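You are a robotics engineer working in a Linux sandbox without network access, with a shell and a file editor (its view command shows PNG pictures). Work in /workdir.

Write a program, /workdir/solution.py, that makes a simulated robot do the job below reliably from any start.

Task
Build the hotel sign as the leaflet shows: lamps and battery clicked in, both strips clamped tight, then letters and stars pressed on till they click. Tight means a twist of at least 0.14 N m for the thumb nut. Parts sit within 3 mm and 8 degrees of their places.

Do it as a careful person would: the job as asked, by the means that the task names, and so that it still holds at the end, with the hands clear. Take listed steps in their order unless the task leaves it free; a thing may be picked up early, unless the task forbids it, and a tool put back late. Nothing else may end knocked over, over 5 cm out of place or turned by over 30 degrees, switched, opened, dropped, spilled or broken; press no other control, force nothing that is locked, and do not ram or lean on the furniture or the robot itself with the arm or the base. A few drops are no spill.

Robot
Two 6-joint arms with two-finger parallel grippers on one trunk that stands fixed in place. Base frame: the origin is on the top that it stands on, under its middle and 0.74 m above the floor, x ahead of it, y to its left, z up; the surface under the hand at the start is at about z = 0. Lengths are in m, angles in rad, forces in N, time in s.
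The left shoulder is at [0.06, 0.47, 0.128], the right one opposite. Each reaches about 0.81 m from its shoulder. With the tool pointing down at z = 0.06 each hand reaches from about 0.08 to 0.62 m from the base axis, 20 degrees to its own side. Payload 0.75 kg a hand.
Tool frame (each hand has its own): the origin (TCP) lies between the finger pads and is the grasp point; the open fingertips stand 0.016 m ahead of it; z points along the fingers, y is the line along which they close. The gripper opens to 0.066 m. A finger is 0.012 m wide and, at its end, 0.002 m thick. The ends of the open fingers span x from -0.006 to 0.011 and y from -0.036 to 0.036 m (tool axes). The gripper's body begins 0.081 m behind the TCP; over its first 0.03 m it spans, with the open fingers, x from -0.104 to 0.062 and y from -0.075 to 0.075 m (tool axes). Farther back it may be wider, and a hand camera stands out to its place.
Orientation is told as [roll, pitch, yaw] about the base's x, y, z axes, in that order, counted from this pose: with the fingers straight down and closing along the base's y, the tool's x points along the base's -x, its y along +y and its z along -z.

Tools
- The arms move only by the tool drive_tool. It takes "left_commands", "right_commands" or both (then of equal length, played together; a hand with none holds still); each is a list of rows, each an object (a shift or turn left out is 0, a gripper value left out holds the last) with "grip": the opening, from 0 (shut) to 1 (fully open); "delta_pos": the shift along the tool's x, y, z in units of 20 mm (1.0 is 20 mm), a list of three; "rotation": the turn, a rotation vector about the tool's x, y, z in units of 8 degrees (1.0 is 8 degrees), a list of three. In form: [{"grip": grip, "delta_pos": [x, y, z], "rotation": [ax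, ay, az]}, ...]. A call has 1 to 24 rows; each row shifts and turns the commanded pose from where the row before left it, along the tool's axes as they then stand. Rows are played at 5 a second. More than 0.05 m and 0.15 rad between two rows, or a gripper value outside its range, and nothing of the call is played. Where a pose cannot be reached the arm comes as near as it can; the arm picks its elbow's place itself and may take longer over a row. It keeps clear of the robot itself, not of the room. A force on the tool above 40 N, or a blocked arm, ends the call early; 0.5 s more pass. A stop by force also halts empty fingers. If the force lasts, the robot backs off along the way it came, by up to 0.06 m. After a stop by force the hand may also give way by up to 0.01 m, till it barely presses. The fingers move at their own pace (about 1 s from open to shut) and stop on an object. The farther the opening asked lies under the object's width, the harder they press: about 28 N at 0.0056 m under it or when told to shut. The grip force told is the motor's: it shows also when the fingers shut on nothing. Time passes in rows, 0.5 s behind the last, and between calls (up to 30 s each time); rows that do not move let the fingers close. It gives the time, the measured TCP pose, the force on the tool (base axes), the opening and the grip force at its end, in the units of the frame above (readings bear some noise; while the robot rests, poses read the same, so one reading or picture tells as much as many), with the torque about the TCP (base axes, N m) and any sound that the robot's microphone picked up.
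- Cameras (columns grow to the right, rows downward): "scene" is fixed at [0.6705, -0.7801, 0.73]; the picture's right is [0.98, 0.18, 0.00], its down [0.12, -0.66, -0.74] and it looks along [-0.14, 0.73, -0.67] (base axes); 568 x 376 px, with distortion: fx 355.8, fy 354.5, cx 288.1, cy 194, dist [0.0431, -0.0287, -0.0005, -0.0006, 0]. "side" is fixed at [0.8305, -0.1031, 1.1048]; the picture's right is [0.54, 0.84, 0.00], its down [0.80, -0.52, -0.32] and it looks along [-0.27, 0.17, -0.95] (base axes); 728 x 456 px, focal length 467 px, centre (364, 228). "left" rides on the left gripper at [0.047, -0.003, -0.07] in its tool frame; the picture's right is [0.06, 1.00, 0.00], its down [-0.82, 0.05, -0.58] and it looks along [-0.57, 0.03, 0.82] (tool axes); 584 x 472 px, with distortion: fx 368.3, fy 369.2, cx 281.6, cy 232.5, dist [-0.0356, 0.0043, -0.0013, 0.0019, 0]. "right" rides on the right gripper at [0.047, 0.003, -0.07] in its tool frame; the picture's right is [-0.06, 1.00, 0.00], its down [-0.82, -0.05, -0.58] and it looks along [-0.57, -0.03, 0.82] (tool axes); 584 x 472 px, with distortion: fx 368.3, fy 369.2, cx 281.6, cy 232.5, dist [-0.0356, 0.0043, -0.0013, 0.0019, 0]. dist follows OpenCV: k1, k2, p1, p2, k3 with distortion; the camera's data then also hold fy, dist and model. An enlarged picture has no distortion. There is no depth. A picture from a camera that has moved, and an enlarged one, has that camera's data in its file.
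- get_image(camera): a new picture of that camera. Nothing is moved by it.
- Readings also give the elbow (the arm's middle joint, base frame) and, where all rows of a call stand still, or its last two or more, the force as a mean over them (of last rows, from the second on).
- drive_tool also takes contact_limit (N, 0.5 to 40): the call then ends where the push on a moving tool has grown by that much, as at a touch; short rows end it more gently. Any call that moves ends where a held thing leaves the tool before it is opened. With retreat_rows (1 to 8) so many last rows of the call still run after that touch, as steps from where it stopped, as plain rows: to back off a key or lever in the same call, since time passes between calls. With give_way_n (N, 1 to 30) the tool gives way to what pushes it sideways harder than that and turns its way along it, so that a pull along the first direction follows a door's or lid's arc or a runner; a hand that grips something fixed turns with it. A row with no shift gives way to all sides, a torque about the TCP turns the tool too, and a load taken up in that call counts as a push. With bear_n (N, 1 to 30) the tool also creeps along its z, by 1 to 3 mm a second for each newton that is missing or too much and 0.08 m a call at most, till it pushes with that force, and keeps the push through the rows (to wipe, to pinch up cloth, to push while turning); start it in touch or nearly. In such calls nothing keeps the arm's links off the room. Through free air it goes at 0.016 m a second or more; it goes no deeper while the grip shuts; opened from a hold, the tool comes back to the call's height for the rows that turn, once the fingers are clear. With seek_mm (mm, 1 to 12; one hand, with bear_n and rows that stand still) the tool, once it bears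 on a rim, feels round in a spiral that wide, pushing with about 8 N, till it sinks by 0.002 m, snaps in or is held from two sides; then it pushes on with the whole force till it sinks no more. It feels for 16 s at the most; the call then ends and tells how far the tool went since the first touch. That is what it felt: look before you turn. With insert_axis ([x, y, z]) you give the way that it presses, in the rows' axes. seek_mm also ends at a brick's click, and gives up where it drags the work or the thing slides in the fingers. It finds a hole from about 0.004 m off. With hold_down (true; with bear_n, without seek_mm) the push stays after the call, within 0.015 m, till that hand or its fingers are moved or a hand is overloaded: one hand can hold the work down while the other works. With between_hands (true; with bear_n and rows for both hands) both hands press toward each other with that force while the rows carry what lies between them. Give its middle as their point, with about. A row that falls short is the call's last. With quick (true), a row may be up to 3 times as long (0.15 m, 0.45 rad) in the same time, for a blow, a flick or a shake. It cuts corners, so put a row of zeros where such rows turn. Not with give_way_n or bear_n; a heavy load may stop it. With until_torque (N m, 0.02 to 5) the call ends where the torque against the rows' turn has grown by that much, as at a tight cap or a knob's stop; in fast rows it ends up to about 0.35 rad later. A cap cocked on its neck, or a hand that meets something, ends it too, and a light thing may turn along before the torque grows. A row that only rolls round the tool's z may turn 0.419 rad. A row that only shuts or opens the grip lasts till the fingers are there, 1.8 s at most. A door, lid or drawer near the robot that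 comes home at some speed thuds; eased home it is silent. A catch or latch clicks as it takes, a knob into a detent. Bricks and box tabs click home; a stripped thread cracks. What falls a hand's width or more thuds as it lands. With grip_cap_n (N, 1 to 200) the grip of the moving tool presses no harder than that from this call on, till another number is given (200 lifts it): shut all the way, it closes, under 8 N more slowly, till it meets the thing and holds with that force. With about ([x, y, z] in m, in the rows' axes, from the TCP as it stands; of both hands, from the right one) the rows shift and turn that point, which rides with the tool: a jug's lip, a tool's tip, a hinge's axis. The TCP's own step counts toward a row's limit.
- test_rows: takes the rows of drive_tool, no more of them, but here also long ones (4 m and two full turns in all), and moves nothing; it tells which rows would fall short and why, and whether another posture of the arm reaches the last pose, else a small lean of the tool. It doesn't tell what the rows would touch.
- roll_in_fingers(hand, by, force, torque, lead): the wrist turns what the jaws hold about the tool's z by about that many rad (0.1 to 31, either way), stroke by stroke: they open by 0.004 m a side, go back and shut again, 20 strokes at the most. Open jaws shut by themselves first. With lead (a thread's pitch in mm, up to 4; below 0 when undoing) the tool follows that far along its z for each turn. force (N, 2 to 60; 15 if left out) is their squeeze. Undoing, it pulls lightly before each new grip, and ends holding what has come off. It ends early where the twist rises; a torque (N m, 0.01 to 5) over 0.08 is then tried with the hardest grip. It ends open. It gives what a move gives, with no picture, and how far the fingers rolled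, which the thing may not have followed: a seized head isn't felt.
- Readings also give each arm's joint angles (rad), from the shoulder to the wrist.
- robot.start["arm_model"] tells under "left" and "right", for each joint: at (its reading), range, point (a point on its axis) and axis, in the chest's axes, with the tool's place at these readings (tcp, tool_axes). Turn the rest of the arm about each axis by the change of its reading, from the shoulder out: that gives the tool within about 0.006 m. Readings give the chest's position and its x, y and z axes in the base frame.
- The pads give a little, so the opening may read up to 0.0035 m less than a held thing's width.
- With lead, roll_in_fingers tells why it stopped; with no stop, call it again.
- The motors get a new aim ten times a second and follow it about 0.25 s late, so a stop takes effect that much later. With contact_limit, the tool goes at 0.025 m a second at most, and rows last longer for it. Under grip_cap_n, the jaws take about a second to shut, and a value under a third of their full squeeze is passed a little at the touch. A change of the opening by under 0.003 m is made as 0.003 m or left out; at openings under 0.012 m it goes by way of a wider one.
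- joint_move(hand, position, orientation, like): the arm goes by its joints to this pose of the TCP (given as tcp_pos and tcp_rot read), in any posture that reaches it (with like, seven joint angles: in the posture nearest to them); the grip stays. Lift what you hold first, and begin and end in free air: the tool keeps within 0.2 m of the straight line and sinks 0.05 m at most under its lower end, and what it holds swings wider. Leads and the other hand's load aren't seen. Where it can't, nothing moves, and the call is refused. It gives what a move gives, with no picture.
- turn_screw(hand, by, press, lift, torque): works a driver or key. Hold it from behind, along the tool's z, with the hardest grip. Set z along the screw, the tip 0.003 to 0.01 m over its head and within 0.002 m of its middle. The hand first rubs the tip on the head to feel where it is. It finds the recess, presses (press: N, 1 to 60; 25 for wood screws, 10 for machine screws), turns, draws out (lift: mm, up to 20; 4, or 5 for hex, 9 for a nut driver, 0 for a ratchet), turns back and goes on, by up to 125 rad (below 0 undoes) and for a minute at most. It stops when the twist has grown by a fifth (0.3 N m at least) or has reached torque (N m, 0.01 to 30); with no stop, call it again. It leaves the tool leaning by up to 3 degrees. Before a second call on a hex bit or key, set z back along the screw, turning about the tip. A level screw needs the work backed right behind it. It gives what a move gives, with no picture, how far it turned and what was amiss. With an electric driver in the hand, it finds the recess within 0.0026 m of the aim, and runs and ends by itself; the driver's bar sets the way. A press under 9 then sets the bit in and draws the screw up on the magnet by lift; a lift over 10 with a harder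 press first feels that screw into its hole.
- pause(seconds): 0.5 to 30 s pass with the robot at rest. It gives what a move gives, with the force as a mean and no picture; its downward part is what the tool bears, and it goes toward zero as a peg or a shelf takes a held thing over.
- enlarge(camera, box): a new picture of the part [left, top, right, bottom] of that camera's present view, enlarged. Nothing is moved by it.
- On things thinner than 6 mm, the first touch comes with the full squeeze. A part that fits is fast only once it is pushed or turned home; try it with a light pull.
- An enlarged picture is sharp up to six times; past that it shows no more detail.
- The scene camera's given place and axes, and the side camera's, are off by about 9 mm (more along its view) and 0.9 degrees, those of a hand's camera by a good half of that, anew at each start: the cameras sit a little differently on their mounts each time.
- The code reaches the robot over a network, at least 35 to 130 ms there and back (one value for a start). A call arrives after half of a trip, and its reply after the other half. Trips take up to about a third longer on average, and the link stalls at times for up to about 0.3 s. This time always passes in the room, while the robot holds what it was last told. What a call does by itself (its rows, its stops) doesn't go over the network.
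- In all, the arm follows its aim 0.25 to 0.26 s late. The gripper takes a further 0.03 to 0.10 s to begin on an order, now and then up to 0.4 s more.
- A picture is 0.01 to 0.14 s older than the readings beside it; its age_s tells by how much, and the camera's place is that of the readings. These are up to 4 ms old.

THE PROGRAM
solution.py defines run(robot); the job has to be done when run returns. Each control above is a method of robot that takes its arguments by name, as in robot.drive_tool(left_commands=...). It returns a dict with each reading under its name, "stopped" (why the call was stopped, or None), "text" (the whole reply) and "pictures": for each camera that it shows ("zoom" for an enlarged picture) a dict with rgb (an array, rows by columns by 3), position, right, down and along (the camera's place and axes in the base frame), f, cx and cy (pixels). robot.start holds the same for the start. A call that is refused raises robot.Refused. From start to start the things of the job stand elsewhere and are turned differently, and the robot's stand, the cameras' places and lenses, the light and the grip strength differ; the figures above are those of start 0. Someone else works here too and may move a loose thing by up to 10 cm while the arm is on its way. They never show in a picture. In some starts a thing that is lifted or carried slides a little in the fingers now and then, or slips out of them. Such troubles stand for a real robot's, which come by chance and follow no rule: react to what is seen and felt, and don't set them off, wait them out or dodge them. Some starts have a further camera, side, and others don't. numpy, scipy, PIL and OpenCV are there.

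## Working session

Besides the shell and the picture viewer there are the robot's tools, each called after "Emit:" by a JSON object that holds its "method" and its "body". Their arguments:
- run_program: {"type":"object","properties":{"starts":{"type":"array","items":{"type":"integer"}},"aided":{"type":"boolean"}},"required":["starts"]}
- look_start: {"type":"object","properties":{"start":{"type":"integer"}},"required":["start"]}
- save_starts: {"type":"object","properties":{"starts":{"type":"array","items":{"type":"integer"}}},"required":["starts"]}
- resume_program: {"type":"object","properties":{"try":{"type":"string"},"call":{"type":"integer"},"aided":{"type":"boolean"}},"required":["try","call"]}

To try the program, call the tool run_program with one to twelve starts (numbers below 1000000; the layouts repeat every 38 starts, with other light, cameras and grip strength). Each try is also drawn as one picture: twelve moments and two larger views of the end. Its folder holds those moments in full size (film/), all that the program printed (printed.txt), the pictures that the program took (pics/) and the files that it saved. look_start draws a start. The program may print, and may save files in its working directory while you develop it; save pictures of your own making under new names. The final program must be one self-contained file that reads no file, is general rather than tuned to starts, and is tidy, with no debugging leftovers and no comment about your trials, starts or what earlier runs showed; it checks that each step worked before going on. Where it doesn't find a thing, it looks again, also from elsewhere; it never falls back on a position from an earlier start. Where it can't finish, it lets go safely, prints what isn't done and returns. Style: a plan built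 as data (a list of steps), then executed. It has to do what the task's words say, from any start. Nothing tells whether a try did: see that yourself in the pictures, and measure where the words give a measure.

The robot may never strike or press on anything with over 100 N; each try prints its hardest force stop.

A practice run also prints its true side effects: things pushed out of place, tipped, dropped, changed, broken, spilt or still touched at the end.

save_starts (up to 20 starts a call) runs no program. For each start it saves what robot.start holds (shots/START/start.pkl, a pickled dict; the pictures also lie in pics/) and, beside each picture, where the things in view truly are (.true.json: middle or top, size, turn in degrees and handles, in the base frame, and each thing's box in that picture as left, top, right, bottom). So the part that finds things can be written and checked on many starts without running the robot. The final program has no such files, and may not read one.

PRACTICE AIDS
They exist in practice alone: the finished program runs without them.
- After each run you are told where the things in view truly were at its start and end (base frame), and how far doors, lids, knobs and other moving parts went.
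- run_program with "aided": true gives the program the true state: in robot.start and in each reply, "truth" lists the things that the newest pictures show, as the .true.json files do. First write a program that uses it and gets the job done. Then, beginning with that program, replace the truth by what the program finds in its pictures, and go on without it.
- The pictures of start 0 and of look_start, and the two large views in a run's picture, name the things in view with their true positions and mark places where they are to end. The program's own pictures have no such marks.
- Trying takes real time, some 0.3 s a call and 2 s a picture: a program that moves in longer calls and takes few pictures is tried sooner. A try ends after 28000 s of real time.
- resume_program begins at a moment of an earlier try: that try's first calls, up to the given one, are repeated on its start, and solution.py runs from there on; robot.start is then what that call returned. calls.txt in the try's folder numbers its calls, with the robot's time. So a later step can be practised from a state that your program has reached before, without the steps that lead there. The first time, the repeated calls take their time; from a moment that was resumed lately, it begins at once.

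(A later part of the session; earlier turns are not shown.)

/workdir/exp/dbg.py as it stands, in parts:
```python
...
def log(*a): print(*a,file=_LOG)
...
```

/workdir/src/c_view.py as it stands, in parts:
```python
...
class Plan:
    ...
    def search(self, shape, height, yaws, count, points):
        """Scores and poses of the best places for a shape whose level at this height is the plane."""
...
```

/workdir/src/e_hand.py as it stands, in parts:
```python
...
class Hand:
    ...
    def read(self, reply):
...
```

```bash
cd /workdir && sed -n 640,790p runs/021_start5/log.txt | cut -c1-230
```

```text
STEP 12 put on a thumb nut call 604 t 633.2 cpu 106 MB 245
  route nut [ 646 -281    3   22    1] ('right', 'lean', 21, 'open', 37, 'tip', [1, -1, 5], 'elbow 0.87')
     r jump #605 t 635.3 tip [ 627.1 -278.3   90.1] dq [-269   32  -56 -201 -295  -42] lag [ -2  -5 -16  -3  -6  -5] F [-12.   -5.2   0.1] Mz -0.05 w 65.9 0.0  
  thing 0.96 [ 645.9 -280.1    7.    22.6    0.2] change [ 0.4  0.5  3.9 -0.2 -0.3  0.1] v201
     r glide #607 t 636.5 tip [ 645.9 -279.3   38.3] dq [-12 116 -34 -14 -80   0] lag [-6 -8 -9  2 -9 -6] F [-11.5  -3.5   0. ] Mz -0.05 w 65.9 0.1  
  thing 0.95 [ 646.4 -279.5    6.1   22.5    0. ] change [ 0.7  0.4 -0.9 -0.1 -0.1 -0.1] v202
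     r grip #609 t 637.8 tip [ 648.2 -280.4   38. ] dq [-4  2 -1  2 -9  0] lag [ -2 -10  -8   0   0  -6] F [-6.6 -2.1  1.2] Mz -0.04 w 36.7 0.1  
     r glide #610 t 638.9 tip [ 648.1 -280.6   11.1] dq [  0  30  36 -10 -63  15] lag [ 4 -9  7 -4 -9  9] F [1.9 1.1 2.8] Mz -0.03 w 36.7 0.0  
     r grip #611 t 640.0 tip [ 648.3 -278.7    9.9] dq [ 4  2  2 -6 -7  4] lag [  0 -11   5   2  -2   5] F [1.9 1.  5.5] Mz 0.0 w 20.9 30.2  
     r glide #612 t 641.4 tip [ 634.7 -277.5   69.7] dq [  12 -103  -17   13  129  -16] lag [  2 -54   2   2   3  -1] F [12.3  5.5 -1.9] Mz 0.02 w 20.9 29.6  
  load 0.96 K [ 1.1 -0.2 19.1] v203
  onward 4.2 ([375, -7, 0, 120, 0], 'REST', 'lean', 20, 'elbow 1.19') tip [ 1.2 -0.8  4.3] firm [0.]
!!! REFUSED joint_move it found no way there; nothing moved
     r jump #615 t 650.4 tip [377.  -22.3  70.7] dq [ 469 -173  291  480  -50 4857] lag [  3 -50   6   2  -3   7] F [ 7.2  9.2 -2.4] Mz 0.0 w 20.9 30.1  
     r glide #616 t 651.8 tip [375.1  -7.   16. ] dq [  23   94   33   20 -143  -15] lag [ 2 -3 -1  5 -5 -5] F [1.7 0.1 3. ] Mz 0.04 w 20.9 30.2  
     r glide #617 t 653.2 tip [374.7  -6.5   3.7] dq [  0  19  11  11 -28 -14] lag [ 3 -3 -1  1 -3 -1] F [-0.1  0.3  3.1] Mz 0.06 w 20.9 29.3  
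     r grip #618 t 654.2 tip [375.2  -6.2   2.8] dq [ 0  2  0  0 -4  0] lag [ 3 -5 -1  1  1 -1] F [1.  0.4 3.3] Mz 0.07 w 36.7 0.0  
     r glide #619 t 655.6 tip [373.  -21.2  75.4] dq [ -17 -134  -25  -26  161   31] lag [ -4 -46 -12  -3   1   5] F [-1.1  1.1 -4.5] Mz -0.01 w 36.7 0.1  
  route nut [375  -8   0 120   0] ('left', 'lean', 0, 'open', 37, 'tip', [0, 0, 4], 'elbow 0.57')
     r jump #620 t 658.5 tip [ 372.  -448.7  220.7] dq [ -798  -650   349  -267   557 -2537] lag [ -4 -27   0   0   5  -8] F [7.8 0.9 1.4] Mz 0.01 w 36.7 0.1  
     l jump #621 t 660.6 tip [376.1  -6.2  85.5] dq [ -909  1067 -1189    -3   124 -1216] lag [ -2 -17   0  -1  -8  -4] F [-11.2  16.2  -4.1] Mz -0.06 w 65.9 0.1  
  thing 0.88 [374.2  -5.4  -1.1 120.2   0.6] change [ 2.3 -0.3 -1.1 -0.6 -0.2  0.3] v204
     l glide #623 t 662.0 tip [373.1  -4.   21.4] dq [  -6   -4  222   10 -197   -9] lag [ -1 -15  -8   1   4  -6] F [ 5.3 -6.8  2.8] Mz -0.03 w 65.9 0.1  
  thing 0.88 [373.7  -7.5  -1.4 118.2   0.5] change [-1.6  1.5 -0.3  0.1  0.4 -2. ] v205
     l grip #625 t 663.3 tip [373.1  -3.9  20.8] dq [ 0  0  2  0 -2  0] lag [ -1 -15 -10   1   6  -6] F [ 4.5 -5.8  1.5] Mz -0.01 w 36.7 0.0  
     l glide #626 t 664.3 tip [373.4  -6.2   0.4] dq [ -1   6  57  -2 -80  30] lag [-3 -3 -8 -3  2  2] F [ 2.5 -3.4  3.3] Mz 0.03 w 36.7 0.2  
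     l inch #627 t 665.3 tip [373.5  -8.2   6. ] dq [  0   0 -19  -5  15   0] lag [  0 -26  -6   0  -3   2] F [-0.9  0.6 -1.1] Mz 0.02 w 36.7 0.1  
     l grip #628 t 666.5 tip [374.3  -9.4   6. ] dq [ 0  0  0  0 -7  0] lag [  0 -26  -6   0   4   2] F [ 4.4 -6.   1.5] Mz -0.01 w 20.5 30.1  
     l glide #629 t 667.9 tip [373.8  -8.7  71.1] dq [   0   -6 -206    0  220    2] lag [  0 -12  -6   0   1   2] F [-10.9  16.   -3.6] Mz 0.03 w 20.5 29.8  
  load 0.92 K [ 3.2  0.4 25.7] v206
  onward 2.6 ([300, 418, 0, 0, 0], 'REST', 'lean', -5, 'elbow 2.22') tip [ 0.5  1.6 10.1] firm [inf]
     l jump #631 t 671.2 tip [304.2 422.1  87.2] dq [  841 -1167  1700   -84  -495  2935] lag [  3 -23   1  -4  -2   4] F [ 7.3 -1.7  1.5] Mz -0.05 w 20.5 29.8  
     l glide #632 t 672.4 tip [301.3 419.4  21.5] dq [ -12  132  129  -15 -262   20] lag [-1  3  1 -6 -2  1] F [0.6 0.1 4.2] Mz 0.0 w 20.5 30.3  
     l glide #633 t 673.7 tip [301.9 419.3  10. ] dq [  0  33  14  -4 -47   5] lag [ 3  4  2 -6  0  2] F [ 1.2 -0.2  4.2] Mz -0.05 w 20.5 30.2  
     l grip #634 t 674.7 tip [300.3 419.6   7.9] dq [0 7 2 0 0 0] lag [ 3 -3  0 -6  0  2] F [-1.2 -0.1  1.8] Mz 0.02 w 36.7 0.1  
     l glide #635 t 676.1 tip [301.8 423.1  79.3] dq [  14 -178 -110   18  265  -16] lag [ -1 -23 -18   1   9  -6] F [ 0.5  0.1 -6.2] Mz 0.03 w 36.7 0.1  
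  route nut [300 418   0   0   0] ('left', 'lean', 8, 'open', 37, 'tip', [0, 0, 5], 'elbow 2.28')
     l jump #636 t 677.6 tip [298.7 412.4  80.9] dq [-224  -36   35  230  -38 -335] lag [ -7 -23   4   8  -1  -5] F [ 7.6 -2.4  0.4] Mz 0.02 w 36.7 0.1  
     l grip #637 t 678.8 tip [298.7 413.   81.1] dq [-7 -2  2 12  0 -5] lag [  0 -21   2  -4  -1   0] F [ 5.3 -1.5 -0.3] Mz -0.02 w 65.5 0.0  
  thing 0.92 [302.9 421.    0.    0.9   0.1] change [3.2 3.  0.  0.1 0.1 1.1] v207
     l glide #639 t 680.0 tip [302.3 420.5  33.3] dq [  35  113   83   21 -191  -21] lag [ 8  6  0  0 -6 -1] F [ 0.1 -0.5  3.4] Mz 0.04 w 65.5 0.2  
  thing 0.91 [302.9 420.   -0.3   1.9   0.2] change [-0.  -1.  -0.3 -0.2  0.2  1. ] v208
     l grip #641 t 681.5 tip [302.  421.3  31.9] dq [ 2  4  2  2 -3 -2] lag [ 6  2 -2 -2 -3  1] F [ 0.5 -0.9  3.8] Mz 0.03 w 36.7 0.0  
     l glide #642 t 682.5 tip [303.2 420.8   3.5] dq [   2   87   33   17 -115  -49] lag [ 3  1  2 -3 -3  5] F [ 1.1 -0.9  4.4] Mz 0.01 w 36.7 0.1  
     l grip #643 t 683.6 tip [302.9 420.7   2.6] dq [ 0  2  2  0 -4 -2] lag [ 3 -1  0 -3  1  7] F [ 2.8 -1.5  4.5] Mz 0.05 w 20.5 29.6  
     l glide #644 t 685.0 tip [300.4 417.   78.4] dq [ -16 -204 -112  -45  294   51] lag [-10 -23 -17   0  10  -4] F [ 0.3  0.6 -6.2] Mz -0.04 w 20.5 29.8  
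  load 0.78 K [ 2.1  0.4 21.2] v209
  onward 0.1 ([466, 111, 35, -89, 0], 'SEAT', 'lean', 3, 'elbow 0.91') tip [0.5 1.6 5.8] firm [0.]
     l jump #646 t 687.6 tip [466.2 113.9 118.6] dq [ -379   920 -1405  -134   462  1272] lag [ -2  -7 -17  -4   6   5] F [-11.1   9.7  -4.3] Mz -0.02 w 20.2 29.8  
  sight 0.80 rel [-2.9 -1.4 78.9  0.4 -0.2  0.4] K [ 2.   0.3 21.1] case 0.81 [469.5 -19.5  -0.  -88.7   0.2] v210
     l glide #648 t 689.5 tip [467.1 111.3  68.2] dq [  -2   43   96    0 -122    6] lag [-1 -6  1 -4 -6  1] F [ 3.6 -2.2  3.1] Mz 0.03 w 20.2 30.1  
  sight 0.83 rel [-1.4 -0.5 27.2 -0.2  0.8 -0.1] K [ 2.   0.3 21.1] case 0.91 [469.2 -20.2  -0.  -88.7   0.1] v211
     l glide #650 t 690.8 tip [467.7 110.1  58.6] dq [  0   0  32  -4 -44   0] lag [ 4 -6  2 -5 -4  1] F [ 2.8 -3.4  3.4] Mz 0.02 w 20.2 30.6  
  sight 0.83 rel [-0.5 -0.5 17.2  0.1  0.4 -0.2] K [ 2.   0.3 21.1] case 0.90 [469.5 -20.7   0.1 -88.7   0.1] v212
     l inch #652 t 692.3 tip [467.2 109.8  46.3] dq [  0  -2  44  -3 -54   0] lag [  0 -19  -3  -2  -1   0] F [ 5.3 -4.2  3.2] Mz -0.02 w 20.2 30.4  
  sight 0.74 rel [-0.  -0.8  6.   0.2  0.  -0.2] K [ 2.   0.3 21. ] case 0.88 [469.3 -20.6  -0.1 -88.8   0. ] v213
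     l grip #654 t 693.9 tip [467.4 109.7  46.3] dq [ 0  0  1  0 -2  0] lag [  0 -19  -4  -2   1   0] F [ 5.6 -4.5  2.2] Mz -0.01 w 36.0 0.0  
     l glide #655 t 694.9 tip [466.9 110.2  71. ] dq [  0 -14 -59   0  82   3] lag [  0 -48 -10  -2   2   1] F [-0.6  1.2 -4.9] Mz -0.01 w 36.0 0.1  
     l grip #656 t 696.3 tip [466.9 110.2  72.4] dq [ 0  0 -5  0  6  0] lag [  0 -48  -5  -2  -4   1] F [-0.1  0.6 -4.6] Mz -0.06 w 65.9 0.0  
  KEPT nut [-131.     0.    39.5    0.     0. ] v214
STEP 13 tighten that nut call 657 t 696.3 cpu 111 MB 245
     l jump #658 t 702.1 tip [467.6 107.7 105.5] dq [    6    44  -191   -11   190 -5711] lag [  2  -5 -14  -2   3   0] F [-12.5  10.7  -4. ] Mz -0.02 w 65.9 0.0  
  nut height 3.4 miss [  1.3  -0.3 -65.8] case 0.76 [469.7 -19.9  -0.2 -88.8   0.1] v215
     l glide #660 t 704.0 tip [468.9 106.5  63.4] dq [   0   30   84    0 -105   -1] lag [ 3 -4  5 -2 -3 -6] F [ 1.9 -2.7  4.2] Mz -0.04 w 32.0 0.1  
  nut height 3.5 miss [ -0.3   0.6 -24.4] case 0.82 [469.4 -20.2  -0.  -88.9   0. ] v216
     l glide #662 t 705.8 tip [468.5 107.1  37.5] dq [  0  17  56   0 -70   0] lag [ 4 -6  2 -2 -3 -6] F [ 1.5 -1.6  2.8] Mz -0.03 w 32.0 0.1  
  nut height 3.9 miss [-0.2  0.3  1.1] case 0.84 [469.  -20.2  -0.2 -88.9   0.2] v217
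     l grip #664 t 708.1 tip [468.8 107.1  35.3] dq [ 1  2  5 -2 -7 -6] lag [ 3 -8 -3  0  4  0] F [ 2.1 -2.5  4.6] Mz 0.01 w 21.2 8.0  
     l roll #665 t 712.1 tip [470.8 110.   35.3] dq [   2    0    0   -1    2 5598] lag [ 1 -8 -3  1  2  9] F [ 2.4 -3.2  7.7] Mz 0.04 w 20.5 6.6  
     l roll #666 t 713.3 tip [470.4 108.9  35.3] dq [-2  0  0  0 -2  1] lag [ 3 -8 -3  1  4 -1] F [ 1.9 -2.   6.4] Mz 0.02 w 20.5 6.8  
     l grip #667 t 714.2 tip [468.5 106.4  35.3] dq [-5  0  0 -2 -1  0] lag [ 8 -8 -3  3  5 -1] F [ 1.1 -2.9  6. ] Mz -0.02 w 31.3 0.1  
     l roll #668 t 717.4 tip [469.6 110.   34.5] dq [    4     3    -3    31   -11 -4201] lag [  0 -24  -4   0   0   0] F [ 5.3 -4.  -3.5] Mz -1.5 w 53.6 24.9 stopped in row 13 (left hand): the arm was blocked (hand on something o
   case 0.09 None err [-0.4  0.2 -0.2  1.2  1.3  2.9] v218
!!! TROUBLE in over_nut the case can't be made out v219
     l grip #670 t 719.1 tip [467.9 109.4  34.5] dq [  1   0   0 -10   5 -35] lag [ -1 -24  -4  10  -5  35] F [ 1.8 -1.5 -0.5] Mz -0.04 w 65.9 0.0  
     l glide #671 t 720.2 tip [466.1 111.1  70.4] dq [  0 -20 -84   0 119 -29] lag [ -1 -49 -16  10   0  34] F [-1.5  1.  -5. ] Mz 0.01 w 65.9 0.0  
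     l jump #672 t 722.3 tip [372.3 449.2 220.8] dq [ 653 -878  785  -16   80 1695] lag [  3 -28   3  -1   2   7] F [8.5 0.  2.9] Mz 0.03 w 65.9 0.1  
     r jump #673 t 723.9 tip [ 438.  -110.1  134.5] dq [ 676  704 -689   45  -82 -334] lag [  3  -8  -8   2 -13  -5] F [-8.4 -6.7 -2.7] Mz 0.01 w 36.7 0.1  
     r grip #674 t 725.1 tip [ 440.8 -107.5  134.3] dq [  0   2  -2   0 -16  -2] lag [  3 -10  -6   2   3  -3] F [0.3 0.  1.7] Mz 0.0 w 65.9 0.1  
   case 0.17 [529.8 229.8  -0.2  70.2   0.2] err [ 0.2 -0.2 -0.  -0.   1.6  3.6] v220
     r jump #676 t 731.0 tip [ 372.6 -448.7  220.5] dq [-676 -699  688  -54   91  318] lag [ -3 -30   3   0   4   5] F [7.6 0.6 2.3] Mz 0.02 w 65.9 0.1  
     l jump #677 t 733.0 tip [466.6 115.5 183.4] dq [-836  604 -588  484 -207 1680] lag [-2 -9 -9  5 -8  7] F [-7.6  9.3 -2.7] Mz 0.09 w 65.9 0.1  
  find {'E': 1, 'star': 1} star 0.99/0.87 [479 184  26  -1  12]
  shots v221
     l jump #679 t 735.1 tip [469.4 112.5 160.1] dq [  0   8  68  13 -82 -38] lag [-2 -6  5  4 -8 -1] F [ 1.3 -2.6  3.9] Mz 0.11 w 65.9 0.2  
  find {'E': 1} 
  shots v222
     l jump #681 t 736.5 tip [458.8  60.2 149.1] dq [  25  190 -361 -291  193  389] lag [  4  -4 -19  -6   7   6] F [-10.5  12.   -5.4] Mz 0.0 w 65.9 0.0  
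  find {'E': 1} 
  shots v223
     l jump #683 t 738.3 tip [423.4 180.4 142.4] dq [ -28 -349  665  323 -158 -675] lag [ -4 -44   9   8  -9  -9] F [ 6.7 -8.9  1. ] Mz 0.13 w 65.9 0.1  
  find {'E': 1} 
  shots v224
     l jump #685 t 739.8 tip [514.5  64.4 152.3] dq [  -4  274 -400   82 -234  446] lag [ -2  -4 -17   5  -9   5] F [-8.1  9.9 -1.9] Mz 0.12 w 65.9 0.1  
  find {'E': 1} 
  shots v225
     l jump #687 t 741.0 tip [543.8 177.  138.7] dq [ 206  -69   88 -150   97   28] lag [  4 -48   6  -2   2   4] F [10.3 -7.6 -0.4] Mz -0.09 w 65.9 0.0  
  find {'E': 1} 
  shots v226
     l jump #689 t 742.5 tip [374.3  82.4 125.7] dq [-192   -4  -51 -456  322  -73] lag [ -2 -18 -18  -6   7  -5] F [-5.5  6.7 -3.9] Mz 0.0 w 65.9 0.1  
  find {'E': 1} 
  shots v227
     l jump #691 t 747.0 tip [485.8 102.8 104.9] dq [  189   299  -459    -3   151 -4780] lag [  4  -9 -14  -3   2  -4] F [-8.9  7.1 -1.3] Mz 0.01 w 65.9 0.1  
  nut height 4.0 miss [  3.   -0.2 -67.6] case 0.78 [530.  229.7   0.1  70.3   0.6] v228
     l glide #693 t 748.9 tip [485.8 102.   61.7] dq [   1   10  129   -2 -134   -2] lag [ 4 -2 -8 -1  2 -4] F [ 1.9 -3.2  2.7] Mz -0.03 w 32.0 0.1  
  nut height 2.9 miss [  1.   -0.3 -22.4] case 0.75 [529.  229.2   0.3  70.3   0.3] v229
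     l glide #695 t 750.7 tip [486.  102.3  36.6] dq [  0  14  56   0 -70   0] lag [-3 -7  2  7 -4 -6] F [ 3.2 -2.5  3.5] Mz 0.0 w 32.0 0.0  
  nut height 3.3 miss [ 0.7 -0.2  2.4] case 0.71 [529.1 229.1   0.2  70.1   0.2] v230
     l inch #697 t 752.4 tip [485.6 104.6  36.5] dq [ 0  0  0  7  7 -4] lag [  0 -25 -15   1   1  -2] F [-0.8  1.6 -2. ] Mz -0.02 w 32.0 0.0  
  nut height 3.3 miss [ 0.9 -1.9  2.3] case 0.71 [529.2 229.5   0.2  70.1   0.2] v231
     l inch #699 t 754.1 tip [486.9 102.9  38.6] dq [ 0  0 -7 -2 -2 -1] lag [  0 -25 -16  -5   3   0] F [-1.8  1.8 -0.8] Mz 0.0 w 32.0 0.1  
  nut height 3.0 miss [-0.2 -0.2  0. ] case 0.72 [529.3 229.4   0.   70.1   0.2] v232
     l grip #701 t 756.3 tip [486.5 103.   38.2] dq [ 0  0  2 -1 -1 -2] lag [  0 -25 -18  -4   4   2] F [-0.4  0.7 -0.7] Mz -0.01 w 21.2 8.4  
     l roll #702 t 760.3 tip [488.2 104.5  39.4] dq [   0    0   -4   -2    3 5599] lag [  0 -25 -14  -2   1   6] F [-4.   3.7 -0.3] Mz 0.01 w 21.2 7.9  
     l roll #703 t 761.5 tip [488.2 104.5  39.4] dq [0 0 0 0 0 0] lag [  0 -25 -14  -2   1   0] F [-8.1  6.4 -0.6] Mz 0.01 w 21.2 7.9  
     l grip #704 t 762.5 tip [488.6 104.2  40. ] dq [ 0  0 -2  0  0  0] lag [  0 -25 -12  -2   1   0] F [-8.1  7.4 -4. ] Mz -0.02 w 32.0 0.1  
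     l roll #705 t 766.3 tip [488.5 100.5  41.5] dq [   -1     0    -5     2    -5 -5592] lag [  1 -25  -7  -4   6  -2] F [ 3.4 -3.   0.6] Mz -0.02 w 32.0 0.1  
  nut height 1.6 miss [-2.   1.5 -1.8] case 0.74 [528.6 229.    0.3  70.3   0.1] v233
     l inch #707 t 768.1 tip [484.3 103.5  35.6] dq [ 0  0 18 -2  2  0] lag [  0 -25 -10  -2   9  -2] F [10.5 -9.4  2.5] Mz -0.01 w 32.0 0.0  
  nut height 1.9 miss [ 1.7 -1.3  3.2] case 0.72 [528.5 228.9   0.1  70.2   0.1] v234
     l inch #709 t 769.8 tip [487.2 101.1  43.7] dq [  0  -2 -23   0  10   0] lag [  0 -23  -7  -2   2  -2] F [-11.    9.1  -3.3] Mz 0.02 w 32.0 0.0  
  nut height 1.7 miss [-1.   1.3 -4.6] case 0.74 [528.3 229.2   0.1  70.3   0.1] v235
     l inch #711 t 771.4 tip [485.6 102.3  36.7] dq [  0   2  19   0 -14   0] lag [  0 -27  -1   3   0  -2] F [ 9.  -6.6  2. ] Mz 0.01 w 32.0 0.1  
     l grip #712 t 773.0 tip [486.7 103.   36.7] dq [ 1  0  0  3 -2  0] lag [ -1 -27  -1   0   2  -2] F [ 1.  -0.8  0.2] Mz -0.02 w 20.9 7.9  
     l roll #713 t 777.0 tip [485.5 105.3  35.7] dq [  -3   -3    9    0    2 5595] lag [  2 -24 -10   0   0   3] F [-0.9  0.1  1.5] Mz 0.03 w 20.9 7.1  
     l roll #714 t 778.2 tip [485.5 105.3  35.7] dq [0 0 0 0 0 0] lag [  2 -24 -10   0   0   0] F [-4.7  2.7  0.1] Mz 0.03 w 20.9 6.3  
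     l grip #715 t 779.1 tip [485.5 105.3  35.7] dq [0 0 0 0 0 2] lag [  2 -24 -10   0   0  -2] F [-2.3  1.2 -1.1] Mz 0.01 w 31.7 0.1  
     l roll #716 t 782.9 tip [486.4 103.1  36.9] dq [    2     0    -4     2    -5 -5592] lag [  0 -24  -6  -2   5  -7] F [ 3.2 -3.1  0.7] Mz -0.03 w 31.7 0.1  
  nut height 1.0 miss [-1.6 -0.   1.8] case 0.72 [527.9 229.5   0.   69.9   0.1] v236
     l inch #718 t 784.5 tip [483.9 102.6  39.2] dq [ 0  0 -7 -9 16 -5] lag [  0 -25 -15  -2   8  -1] F [-7.8  7.3 -3.6] Mz 0.0 w 31.7 0.1  
  nut height 0.4 miss [ 0.7  0.1 -0.6] case 0.73 [527.6 229.2  -0.2  69.9   0.1] v237
     l grip #720 t 786.8 tip [485.  103.   40.9] dq [ 1  0 -5  2  3  0] lag [ -1 -25 -10  -4   5  -1] F [-3.2  3.3 -1.4] Mz -0.01 w 20.9 7.4  
     l roll #721 t 790.5 tip [483.8 104.8  39.7] dq [  -3    0    4   -2    5 5590] lag [  2 -25 -14  -2   0   8] F [-0.1  0.2  0.7] Mz 0.04 w 20.5 7.4  
     l roll #722 t 791.7 tip [483.8 104.8  39.7] dq [0 0 0 0 0 0] lag [  2 -25 -14  -2   0   0] F [-2.9  2.2  0.4] Mz 0.0 w 20.9 7.6  
     l grip #723 t 792.7 tip [483.8 104.8  39.7] dq [0 0 0 0 0 0] lag [  2 -25 -14  -2   0   0] F [-3.9  2.9 -1.2] Mz -0.02 w 31.7 0.0  
     l roll #724 t 796.5 tip [484.3 102.   43.9] dq [    2     0   -14    -1     6 -5581] lag [  0 -25   0  -1  -6 -11] F [-2.1  1.4 -0.1] Mz -0.01 w 31.7 0.1  
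  nut height -0.1 miss [-2.1  1.5 -5.7] case 0.75 [526.4 229.7  -0.2  69.5   0. ] v238
     l inch #726 t 798.1 tip [482.3 103.3  36.1] dq [  0   0  28  -2 -21  -2] lag [  0 -25   1   1  -1  -5] F [ 9.5 -9.5  7.2] Mz 0.0 w 31.7 0.1  
  nut height 0.1 miss [0.2 0.3 3.2] case 0.72 [526.5 229.7   0.1  69.4   0. ] v239
     l inch #728 t 799.8 tip [481.5 104.   39. ] dq [ 0 -2 -7  0 14  0] lag [  0 -23 -13   5   4  -5] F [-7.9  6.1 -2.3] Mz 0.04 w 31.7 0.2  
  nut height 0.1 miss [ 0.7 -0.4  0.2] case 0.74 [526.  229.9  -0.   69.5   0.1] v240
     l grip #730 t 801.4 tip [482.3 104.6  40. ] dq [ 0  0 -4  5  3  0] lag [  0 -23  -9   0   1  -5] F [-8.2  7.  -1.2] Mz 0.03 w 20.2 29.7  
     l roll #731 t 802.6 tip [482.1 104.7  38.9] dq [ 0  2  0  0  0 40] lag [  0 -25  -9   0   1   2] F [ 3.7 -3.2  1.4] Mz 0.08 w 20.2 29.9  
     l roll #732 t 803.8 tip [482.5 104.7  38.9] dq [ 0  0  0  2 -2 38] lag [  0 -25  -9  -2   3   4] F [ 3.6 -2.9  1.8] Mz 0.01 w 20.2 30.3  
     l roll #733 t 805.0 tip [482.2 104.2  40. ] dq [ 0 -2  0 -2  0 41] lag [  0 -23  -9   0   3   1] F [ 2.  -1.9  1.1] Mz 0.0 w 20.2 29.8  
     l roll #734 t 806.1 tip [482.3 104.   40. ] dq [ 0  0  0  0 -1 38] lag [  0 -23  -9   0   4   4] F [10.2 -8.   6.1] Mz 0.06 w 20.2 29.8  
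     l roll #735 t 807.3 tip [481.5 103.9  39.4] dq [ 0  0  2 -2  0 44] lag [  0 -23 -11   2   4  -2] F [-3.2  3.2  0. ] Mz 0.03 w 20.2 29.7  
     l roll #736 t 808.5 tip [481.9 104.5  39.4] dq [ 0  0  0  4  0 34] lag [  0 -23 -11  -2   4   8] F [-3.6  3.7  0. ] Mz 0.03 w 20.2 29.7  
     l roll #737 t 809.7 tip [481.8 103.8  40. ] dq [ 0  0 -2 -2  0 42] lag [  0 -23  -9   0   4   0] F [-0.1  0.5 -0. ] Mz 0.03 w 20.2 29.4  
     l roll #738 t 810.9 tip [482.  104.2  40. ] dq [ 1  0  0  0  0 42] lag [ -1 -23  -9   0   4   0] F [-2.9  2.4 -0.1] Mz 0.05 w 20.2 29.6  
     l roll #739 t 812.0 tip [481.4 104.9  38.9] dq [-1  2  0  4  3 37] lag [  0 -25  -9  -4   1   5] F [-4.2  3.5 -0.3] Mz 0.07 w 20.2 30.0  
```

```bash
cd /workdir && python3 - <<'E'
import re
L=open('runs/021_start5/log.txt').read().split('\n')
for a,b in ((780,1342),(1389,1660)):
  acc=0;n=0;lags=[]
  for l in L[a:b]:
    m=re.search(r' roll #(\d+) t (\S+) tip \[(.*?)\] dq \[(.*?)\] lag \[(.*?)\] F .* Mz (\S+) w (\S+) (\S+)',l)
    if m and abs(int(m[4].split()[5]))<100:
        acc+=int(m[4].split()[5]); n+=1; lags.append(m[5].split()[5]+'/'+m[6]); continue
    if n: print('   twist',n,acc,' '.join(lags[:2]),'...',' '.join(lags[-8:])); acc=n=0; lags=[]
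    if 'inch' in l or 'grip' in l: continue
    print(l[:150])
E
```

```text
   twist 41 1606 2/0.08 4/0.01 ... 2/0.05 1/0.02 2/0.05 4/0.08 3/0.05 2/0.03 0/0.04 0/0.08
     l roll #773 t 853.0 tip [482.7 104.4  40. ] dq [    0     0    -2     2     1 -1603] lag [  0 -23  -9   0   3 -12] F [-0.5  0.  -0. ] Mz -0.01 w 
  nut height -0.1 miss [-3.3  0.1 -1.3] case 0.75 [524.7 230.2  -0.1  68.9   0. ] v241
  nut height -0.2 miss [ 0.7 -0.9  3. ] case 0.74 [525.3 230.    0.1  68.9   0.2] v242
  nut height -0.4 miss [-0.5  0.4 -3. ] case 0.75 [525.1 230.5   0.1  68.8   0.1] v243
   twist 41 1562 4/0.06 5/0.04 ... 5/0.03 2/0.05 2/0.04 0/0.03 0/0.02 4/0.07 -4/0.02 0/0.03
     l roll #823 t 910.1 tip [478.4 104.8  39. ] dq [    0     0     0     0     6 -1565] lag [  0 -23  -3   0  -4 -11] F [-3.1  2.6 -0.8] Mz 0.0 w 32
  nut height -1.0 miss [-0.9  0.4 -0.1] case 0.74 [524.  230.5  -0.1  68.4   0.1] v244
   twist 41 1639 5/0.04 2/0.04 ... 2/0.04 5/0.0 2/0.03 -3/0.04 7/0.03 -7/0.04 7/0.04 0/0.01
     l roll #868 t 963.2 tip [479.4 104.2  37.6] dq [    0     0     3     2    -9 -1637] lag [  0 -23  -8   0   7  -9] F [ 5.1 -4.5  1. ] Mz -0.02 w 
  nut height -0.8 miss [-1.2  1.3  1.3] case 0.74 [524.3 230.7  -0.1  68.4   0.1] v245
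  nut height -0.8 miss [ 1.  -0.6 -0. ] case 0.74 [523.8 231.1  -0.2  68.5   0.1] v246
  nut height -1.1 miss [-3.3  1.3 -5.4] case 0.75 [524.1 231.2  -0.1  68.4   0. ] v247
   twist 41 1539 4/0.02 2/0.04 ... 6/0.02 7/0.05 7/0.1 0/0.03 4/0.01 1/0.03 1/0.04 -2/0.0
     l roll #918 t 1019.9 tip [475.7 107.3  37.6] dq [    0     0    -5    -2     5 -1541] lag [ -2 -21  -6   2  -2  -7] F [-7.3  6.4 -1.5] Mz 0.01 w 
  nut height -1.4 miss [-1.9  0.1  1. ] case 0.71 [522.1 232.    0.1  67.6   0.2] v248
  nut height -1.2 miss [-1.3 -0.2 -1.8] case 0.71 [521.3 231.4   0.1  67.6   0.2] v249
  nut height -0.9 miss [-0.7  0.1  2.1] case 0.70 [521.7 231.3   0.4  67.5   0.2] v250
   twist 41 1569 3/0.03 4/0.04 ... 1/0.05 2/0.01 4/0.04 -2/0.0 6/0.04 0/0.02 2/0.03 -2/0.03
     l roll #968 t 1077.5 tip [473.2 106.   39.9] dq [   -2     0     3     0    -7 -1565] lag [  0 -30  -1  -3   0 -11] F [ 5.3 -4.3  0.3] Mz -0.04 w
  nut height -1.2 miss [-1.   1.3 -1.2] case 0.71 [521.  231.6   0.2  67.2   0.2] v251
  nut height -1.2 miss [ 1.4 -0.5  2.2] case 0.71 [520.8 231.8   0.1  67.3   0.1] v252
  nut height -1.0 miss [ 0.6 -0.5  0.1] case 0.72 [520.7 232.   -0.1  67.3   0.1] v253
   twist 41 1611 4/0.05 -2/0.02 ... 1/0.03 1/0.06 6/0.06 5/-0.01 2/0.06 4/0.07 5/0.06 -2/0.02
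     l roll #1017 t 1134.3 tip [472.3 107.4  37.1] dq [    0     0     5    -2    -6 -1616] lag [  0 -31  -4   2   0  -4] F [ 5.3 -4.5  0.3] Mz -0.05 
  nut height -1.4 miss [-0.9  0.5  1.3] case 0.72 [520.4 232.1  -0.1  67.1   0. ] v254
  nut height -1.7 miss [ 0.1 -0.3  1. ] case 0.72 [520.6 232.    0.3  67.1   0. ] v255
   twist 41 1611 1/0.04 4/0.04 ... 5/0.07 0/0.06 6/0.04 2/0.03 1/0.01 6/0.03 3/0.04 -1/0.02
     l roll #1064 t 1189.2 tip [471.6 108.1  39.1] dq [    0     0     0    -4    -1 -1609] lag [  0 -21  -8   1   4  -7] F [ 3.  -2.8  0.7] Mz -0.02 
  nut height -1.9 miss [-1.   0.7 -0.6] case 0.72 [520.  232.7  -0.   66.9   0. ] v256
  nut height -2.3 miss [ 0.5 -0.6 -0.7] case 0.73 [520.3 232.5   0.   66.9   0.1] v257
   twist 41 1601 5/0.06 4/0.01 ... 5/0.06 2/0.04 2/0.06 -2/0.08 -1/0.02 2/0.02 1/0.02 0/0.02
     l roll #1111 t 1243.7 tip [470.3 109.1  41.7] dq [    0     0   -11    -2     0 -1602] lag [  0 -18  -2   0   2  -9] F [ 3.4 -2.5  2. ] Mz -0.03 
  nut height -2.4 miss [-3.3  1.2 -2.8] case 0.73 [518.4 233.5   0.1  66.    0. ] v258
  nut height -2.2 miss [-0.3  0.2 -0.2] case 0.73 [519.1 233.5   0.3  66.    0.1] v259
   twist 41 1614 4/0.05 5/0.05 ... 4/0.06 0/0.04 0/0.07 0/0.01 2/0.07 4/0.03 0/0.07 0/0.04
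     l roll #1158 t 1298.6 tip [466.5 111.6  38.3] dq [    0     0     0    -2     0 -1614] lag [  0 -22  -7  -2   3  -9] F [-3.1  3.  -1.5] Mz -0.04 
  nut height -2.4 miss [-0.  -0.3  0.3] case 0.72 [518.4 234.1  -0.1  65.7   0.2] v260
   twist 41 1419 4/0.04 5/0.07 ... 13/0.25 14/0.27 15/0.27 16/0.29 18/0.26 17/0.31 18/0.33 -2/0.11
     l roll #1203 t 1351.5 tip [466.9 111.3  39.3] dq [    0     0     0     4    -3 -1419] lag [  0 -22  -4  -2   1 -11] F [ 4.2 -3.9  1.2] Mz 0.0 w 
  nut height -2.8 miss [-0.9  0.  -0.7] case 0.74 [518.3 234.1   0.1  65.6   0.1] v261
   twist 41 957 2/0.06 9/0.12 ... 20/0.29 22/0.36 21/0.29 2/-0.01 25/0.33 30/0.5 31/0.48 -2/0.01
     l roll #1248 t 1404.1 tip [465.7 110.2  39.1] dq [   0    0    0    0   -2 -955] lag [  3 -22  -5  -2   1  -9] F [-3.5  3.  -0.7] Mz 0.02 w 32.4 
  nut height -2.6 miss [-0.7  2.4 -0.7] case 0.73 [518.3 234.9  -0.   65.1   0.1] v262
  nut height -2.6 miss [-0.4  0.7 -0.9] case 0.74 [518.2 234.8   0.   65.1   0.1] v263
   twist 36 914 12/0.25 16/0.27 ... 19/0.29 21/0.29 18/0.22 3/0.11 28/0.4 30/0.46 33/0.5 -1/0.05
     l glide #1290 t 1451.8 tip [461.3 112.7  69.2] dq [  4  -4 -89   0 103   0] lag [  0 -11 -18   0   9  -6] F [-3.8  3.  -0.2] Mz 0.0 w 34.6 0.1  
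STEP 14 put on a thumb nut call 1290 t 1451.8 cpu 144 MB 245
STEP 15 tighten that nut call 1333 t 1501.3 cpu 147 MB 245
     l jump #1334 t 1503.1 tip [577.3 354.3 105.9] dq [ -38   91 -267   89  291 -477] lag [ -3  -5 -19   0  10  -6] F [-14.2   2.7  -3.7] Mz 0.01 w 65
  nut height 3.7 miss [  0.6  -0.1 -69.1] case 0.82 [518.1 237.2   0.1  64.6   0.6] v276
     l glide #1336 t 1504.8 tip [578.  353.8  62.7] dq [   1   40   78   -2 -103   -7] lag [ 2 -7  3 -3 -2  0] F [ 3.1 -1.3  3.1] Mz -0.03 w 32.0 0.0 
  nut height 3.3 miss [  0.1  -0.9 -23.5] case 0.79 [517.9 236.9   0.8  64.4   0.6] v277
     l glide #1338 t 1506.4 tip [578.1 353.7  38.2] dq [  0  21  44  -2 -66   0] lag [ 2 -8  3 -3 -4  6] F [ 4.1 -0.4  3.4] Mz 0.01 w 32.0 0.0  
  nut height 3.8 miss [-0.1 -0.4  0.2] case 0.75 [517.6 237.4   0.4  64.3   0.3] v278
     l roll #1341 t 1512.4 tip [578.2 356.2  35.9] dq [   0    2    1    3   -4 5592] lag [  2 -10  -2  -1   3   9] F [ 2.4 -0.7  3.1] Mz 0.1 w 21.6 4
   twist 1 0 0/-0.01 ... 0/-0.01
     l roll #1344 t 1518.3 tip [576.9 354.7  35.3] dq [    2     0     2    -2     0 -5585] lag [  0 -10  -4  -1   1  -6] F [-3.7  1.3  0.7] Mz -0.02 
  nut height 3.2 miss [-0.1 -1.6  3.1] case 0.67 [517.  236.8   0.8  64.6   0.6] v279
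  nut height 4.0 miss [ 0.9 -1.1 -1.5] case 0.72 [515.6 237.4   0.   64.    0.6] v280
  nut height 4.1 miss [-0.8  0.  -1.1] case 0.70 [516.4 237.6   0.1  64.    0.4] v281
     l roll #1351 t 1527.3 tip [578.5 356.4  37.3] dq [   0    0    0    0    2 5583] lag [ -2 -27  -8  -4   3   7] F [-4.4  1.4 -0.1] Mz 0.08 w 20.5 
   twist 1 0 0/-0.04 ... 0/-0.04
     l roll #1354 t 1533.2 tip [577.5 353.4  37.6] dq [    0     0    -1    -4     3 -5585] lag [ -2 -27  -7  -2   0  -8] F [ 0.8  0.  -1.2] Mz 0.02 w
  nut height 3.6 miss [0.2 0.4 0.9] case 0.69 [516.9 238.1   0.2  64.    0.5] v282
     l roll #1357 t 1539.6 tip [578.1 356.   37. ] dq [  -2    0    0    2    2 5586] lag [ -2 -27 -10  -2   3   9] F [ 6.9 -0.6  0. ] Mz 0.04 w 20.5 
   twist 1 0 0/0.01 ... 0/0.01
     l roll #1360 t 1545.5 tip [578.8 352.   40.1] dq [    0     0    -7    -2     5 -5589] lag [  0 -25  -3  -2   0  -1] F [ 1.7 -0.3  0.2] Mz -0.05 
  nut height 2.4 miss [-1.   1.2 -0.7] case 0.71 [517.1 237.5   0.4  64.1   0.3] v283
  nut height 2.5 miss [-1.  -0.3 -0.6] case 0.69 [516.9 237.5   0.3  64.    0.4] v284
  nut height 2.6 miss [ 0.5 -0.6 -0.3] case 0.71 [517.6 237.5   0.4  64.    0.3] v285
     l roll #1367 t 1554.8 tip [578.7 356.8  38.7] dq [   0    0    0   -1   -3 5592] lag [ -2 -27  -3  -4   9   9] F [ 6.8 -1.   0.2] Mz 0.02 w 20.5 
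   twist 1 0 0/0.02 ... 0/0.02
     l roll #1370 t 1560.8 tip [575.4 353.2  37.2] dq [   -2     0     5    -2    -4 -5586] lag [  0 -27  -8  -2   4  -5] F [ 7.6 -1.5  0.6] Mz -0.03 
  nut height 1.9 miss [ 2.8 -0.4  1.4] case 0.69 [517.4 237.2   0.3  64.    0.4] v286
  nut height 2.0 miss [-1.3  0.6 -0.7] case 0.72 [516.8 237.5   0.2  64.    0.2] v287
  nut height 1.8 miss [-1.1 -0.9 -0.7] case 0.71 [517.4 237.3   0.4  64.    0.4] v288
     l roll #1378 t 1571.0 tip [579.6 356.7  39.4] dq [  -2    0   -2    2   -4 5587] lag [ -2 -27  -4  -6   8   7] F [-1.5  1.  -0.7] Mz 0.06 w 20.9 
   twist 1 0 0/0.02 ... 0/0.02
     l roll #1381 t 1576.9 tip [577.2 352.9  39.4] dq [    0     0     0     0     3 -5588] lag [  0 -27  -4  -4   1  -3] F [ 3.  -0.2 -0. ] Mz -0.01 
  nut height 0.9 miss [ 1.3  1.  -0.6] case 0.71 [518.1 237.9  -0.   64.2   0.3] v289
  nut height 0.5 miss [-1.4  0.7 -0.7] case 0.72 [517.9 237.7   0.2  64.2   0.2] v290
  nut height 0.1 miss [0.9 0.6 2. ] case 0.70 [519.1 237.5   0.6  64.7   0.5] v291
     l roll #1389 t 1586.9 tip [579.2 356.   40.6] dq [   0    0   -4   -1    0 5599] lag [  2 -27 -11   1   3   2] F [-1.3 -0.2 -0.1] Mz 0.03 w 20.9 
   twist 1 0 0/0.05 ... 0/0.05
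     l roll #1392 t 1592.8 tip [579.6 353.7  42.7] dq [    0     0    -7     2     5 -5588] lag [  2 -27  -4  -2  -2 -10] F [-1.7  0.1 -1.2] Mz 0.0 w 
  nut height -0.4 miss [-0.5 -1.  -4.5] case 0.74 [518.4 237.3  -0.   64.    0.4] v292
  nut height -1.1 miss [-1.2  0.7 -0.9] case 0.71 [518.7 237.3   0.3  64.4   0.4] v293
  nut height -0.7 miss [ 2.3 -0.1  3.4] case 0.71 [519.  237.3   0.5  64.4   0.4] v294
   twist 41 1429 9/0.04 2/0.07 ... 2/0.09 5/0.09 0/0.0 4/0.07 3/0.08 6/0.09 5/0.08 0/0.03
     l roll #1442 t 1650.2 tip [580.1 353.3  40.1] dq [    0    -2     0     0    -3 -1431] lag [  0 -28  -4   0  -1  -3] F [ 1.5 -0.1 -1. ] Mz -0.02 
  nut height -1.5 miss [-1.7  0.1 -0.7] case 0.70 [518.3 237.4   0.5  64.4   0.4] v295
  nut height -1.7 miss [ 1.2 -0.6  1.9] case 0.70 [518.4 237.5   0.3  64.4   0.3] v296
  nut height -1.4 miss [ 0.7  0.1 -0.1] case 0.71 [518.  237.8   0.1  64.4   0.3] v297
   twist 41 1503 0/0.06 -1/0.07 ... 5/0.07 5/0.07 8/0.09 12/0.06 -2/0.03 9/0.07 7/0.03 -2/0.06
     l roll #1491 t 1706.3 tip [577.7 352.9  39.9] dq [    0     0    -2     0     2 -1501] lag [  0 -27  -8   0  -1  -3] F [-3.3  0.7 -1.4] Mz 0.01 w
  nut height -1.6 miss [ 0.1  0.5 -1.7] case 0.71 [517.9 237.4   0.   64.4   0.3] v298
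   twist 41 1401 5/0.03 2/0.08 ... 14/0.13 12/0.18 14/0.16 7/0.11 16/0.18 16/0.18 17/0.2 -1/-0.05
     l roll #1536 t 1759.5 tip [578.3 353.3  40.8] dq [    0     0     0    -2     2 -1399] lag [  0 -27  -6  -2  -1  -5] F [-1.4  0.9 -1.5] Mz 0.01 w
  nut height -1.8 miss [-0.3  0.2 -2. ] case 0.72 [517.7 237.6  -0.   64.2   0.3] v299
  nut height -2.0 miss [ 0. -0.  2.] case 0.71 [517.6 237.6   0.   64.2   0.2] v300
   twist 41 885 18/0.2 14/0.2 ... 25/0.38 28/0.38 26/0.38 28/0.39 27/0.39 28/0.35 26/0.41 -2/0.1
     l roll #1583 t 1813.7 tip [576.4 353.4  37.3] dq [   0    0    0    3    2 -878] lag [  0 -24  -8   1   0 -10] F [ 2.2 -0.1 -0.1] Mz -0.04 w 32.4
  nut height -1.9 miss [-0.3  0.7  1.5] case 0.71 [516.3 238.1  -0.1  64.4   0.1] v301
  nut height -2.2 miss [-0.   0.4 -0.1] case 0.71 [516.6 238.2   0.   64.4   0.1] v302
   twist 13 235 11/0.12 9/0.12 ... 26/0.42 28/0.42 28/0.44 26/0.45 28/0.4 29/0.48 35/0.47 0/0.04
     l glide #1602 t 1834.7 tip [576.9 353.9  75.7] dq [  0 -20 -82   5 108   4] lag [  1 -53   3  -2  -9   0] F [-1.   0.8 -4.6] Mz 0.01 w 36.4 0.1  
STEP 16 set the case within reach call 1602 t 1834.7 cpu 163 MB 245
```

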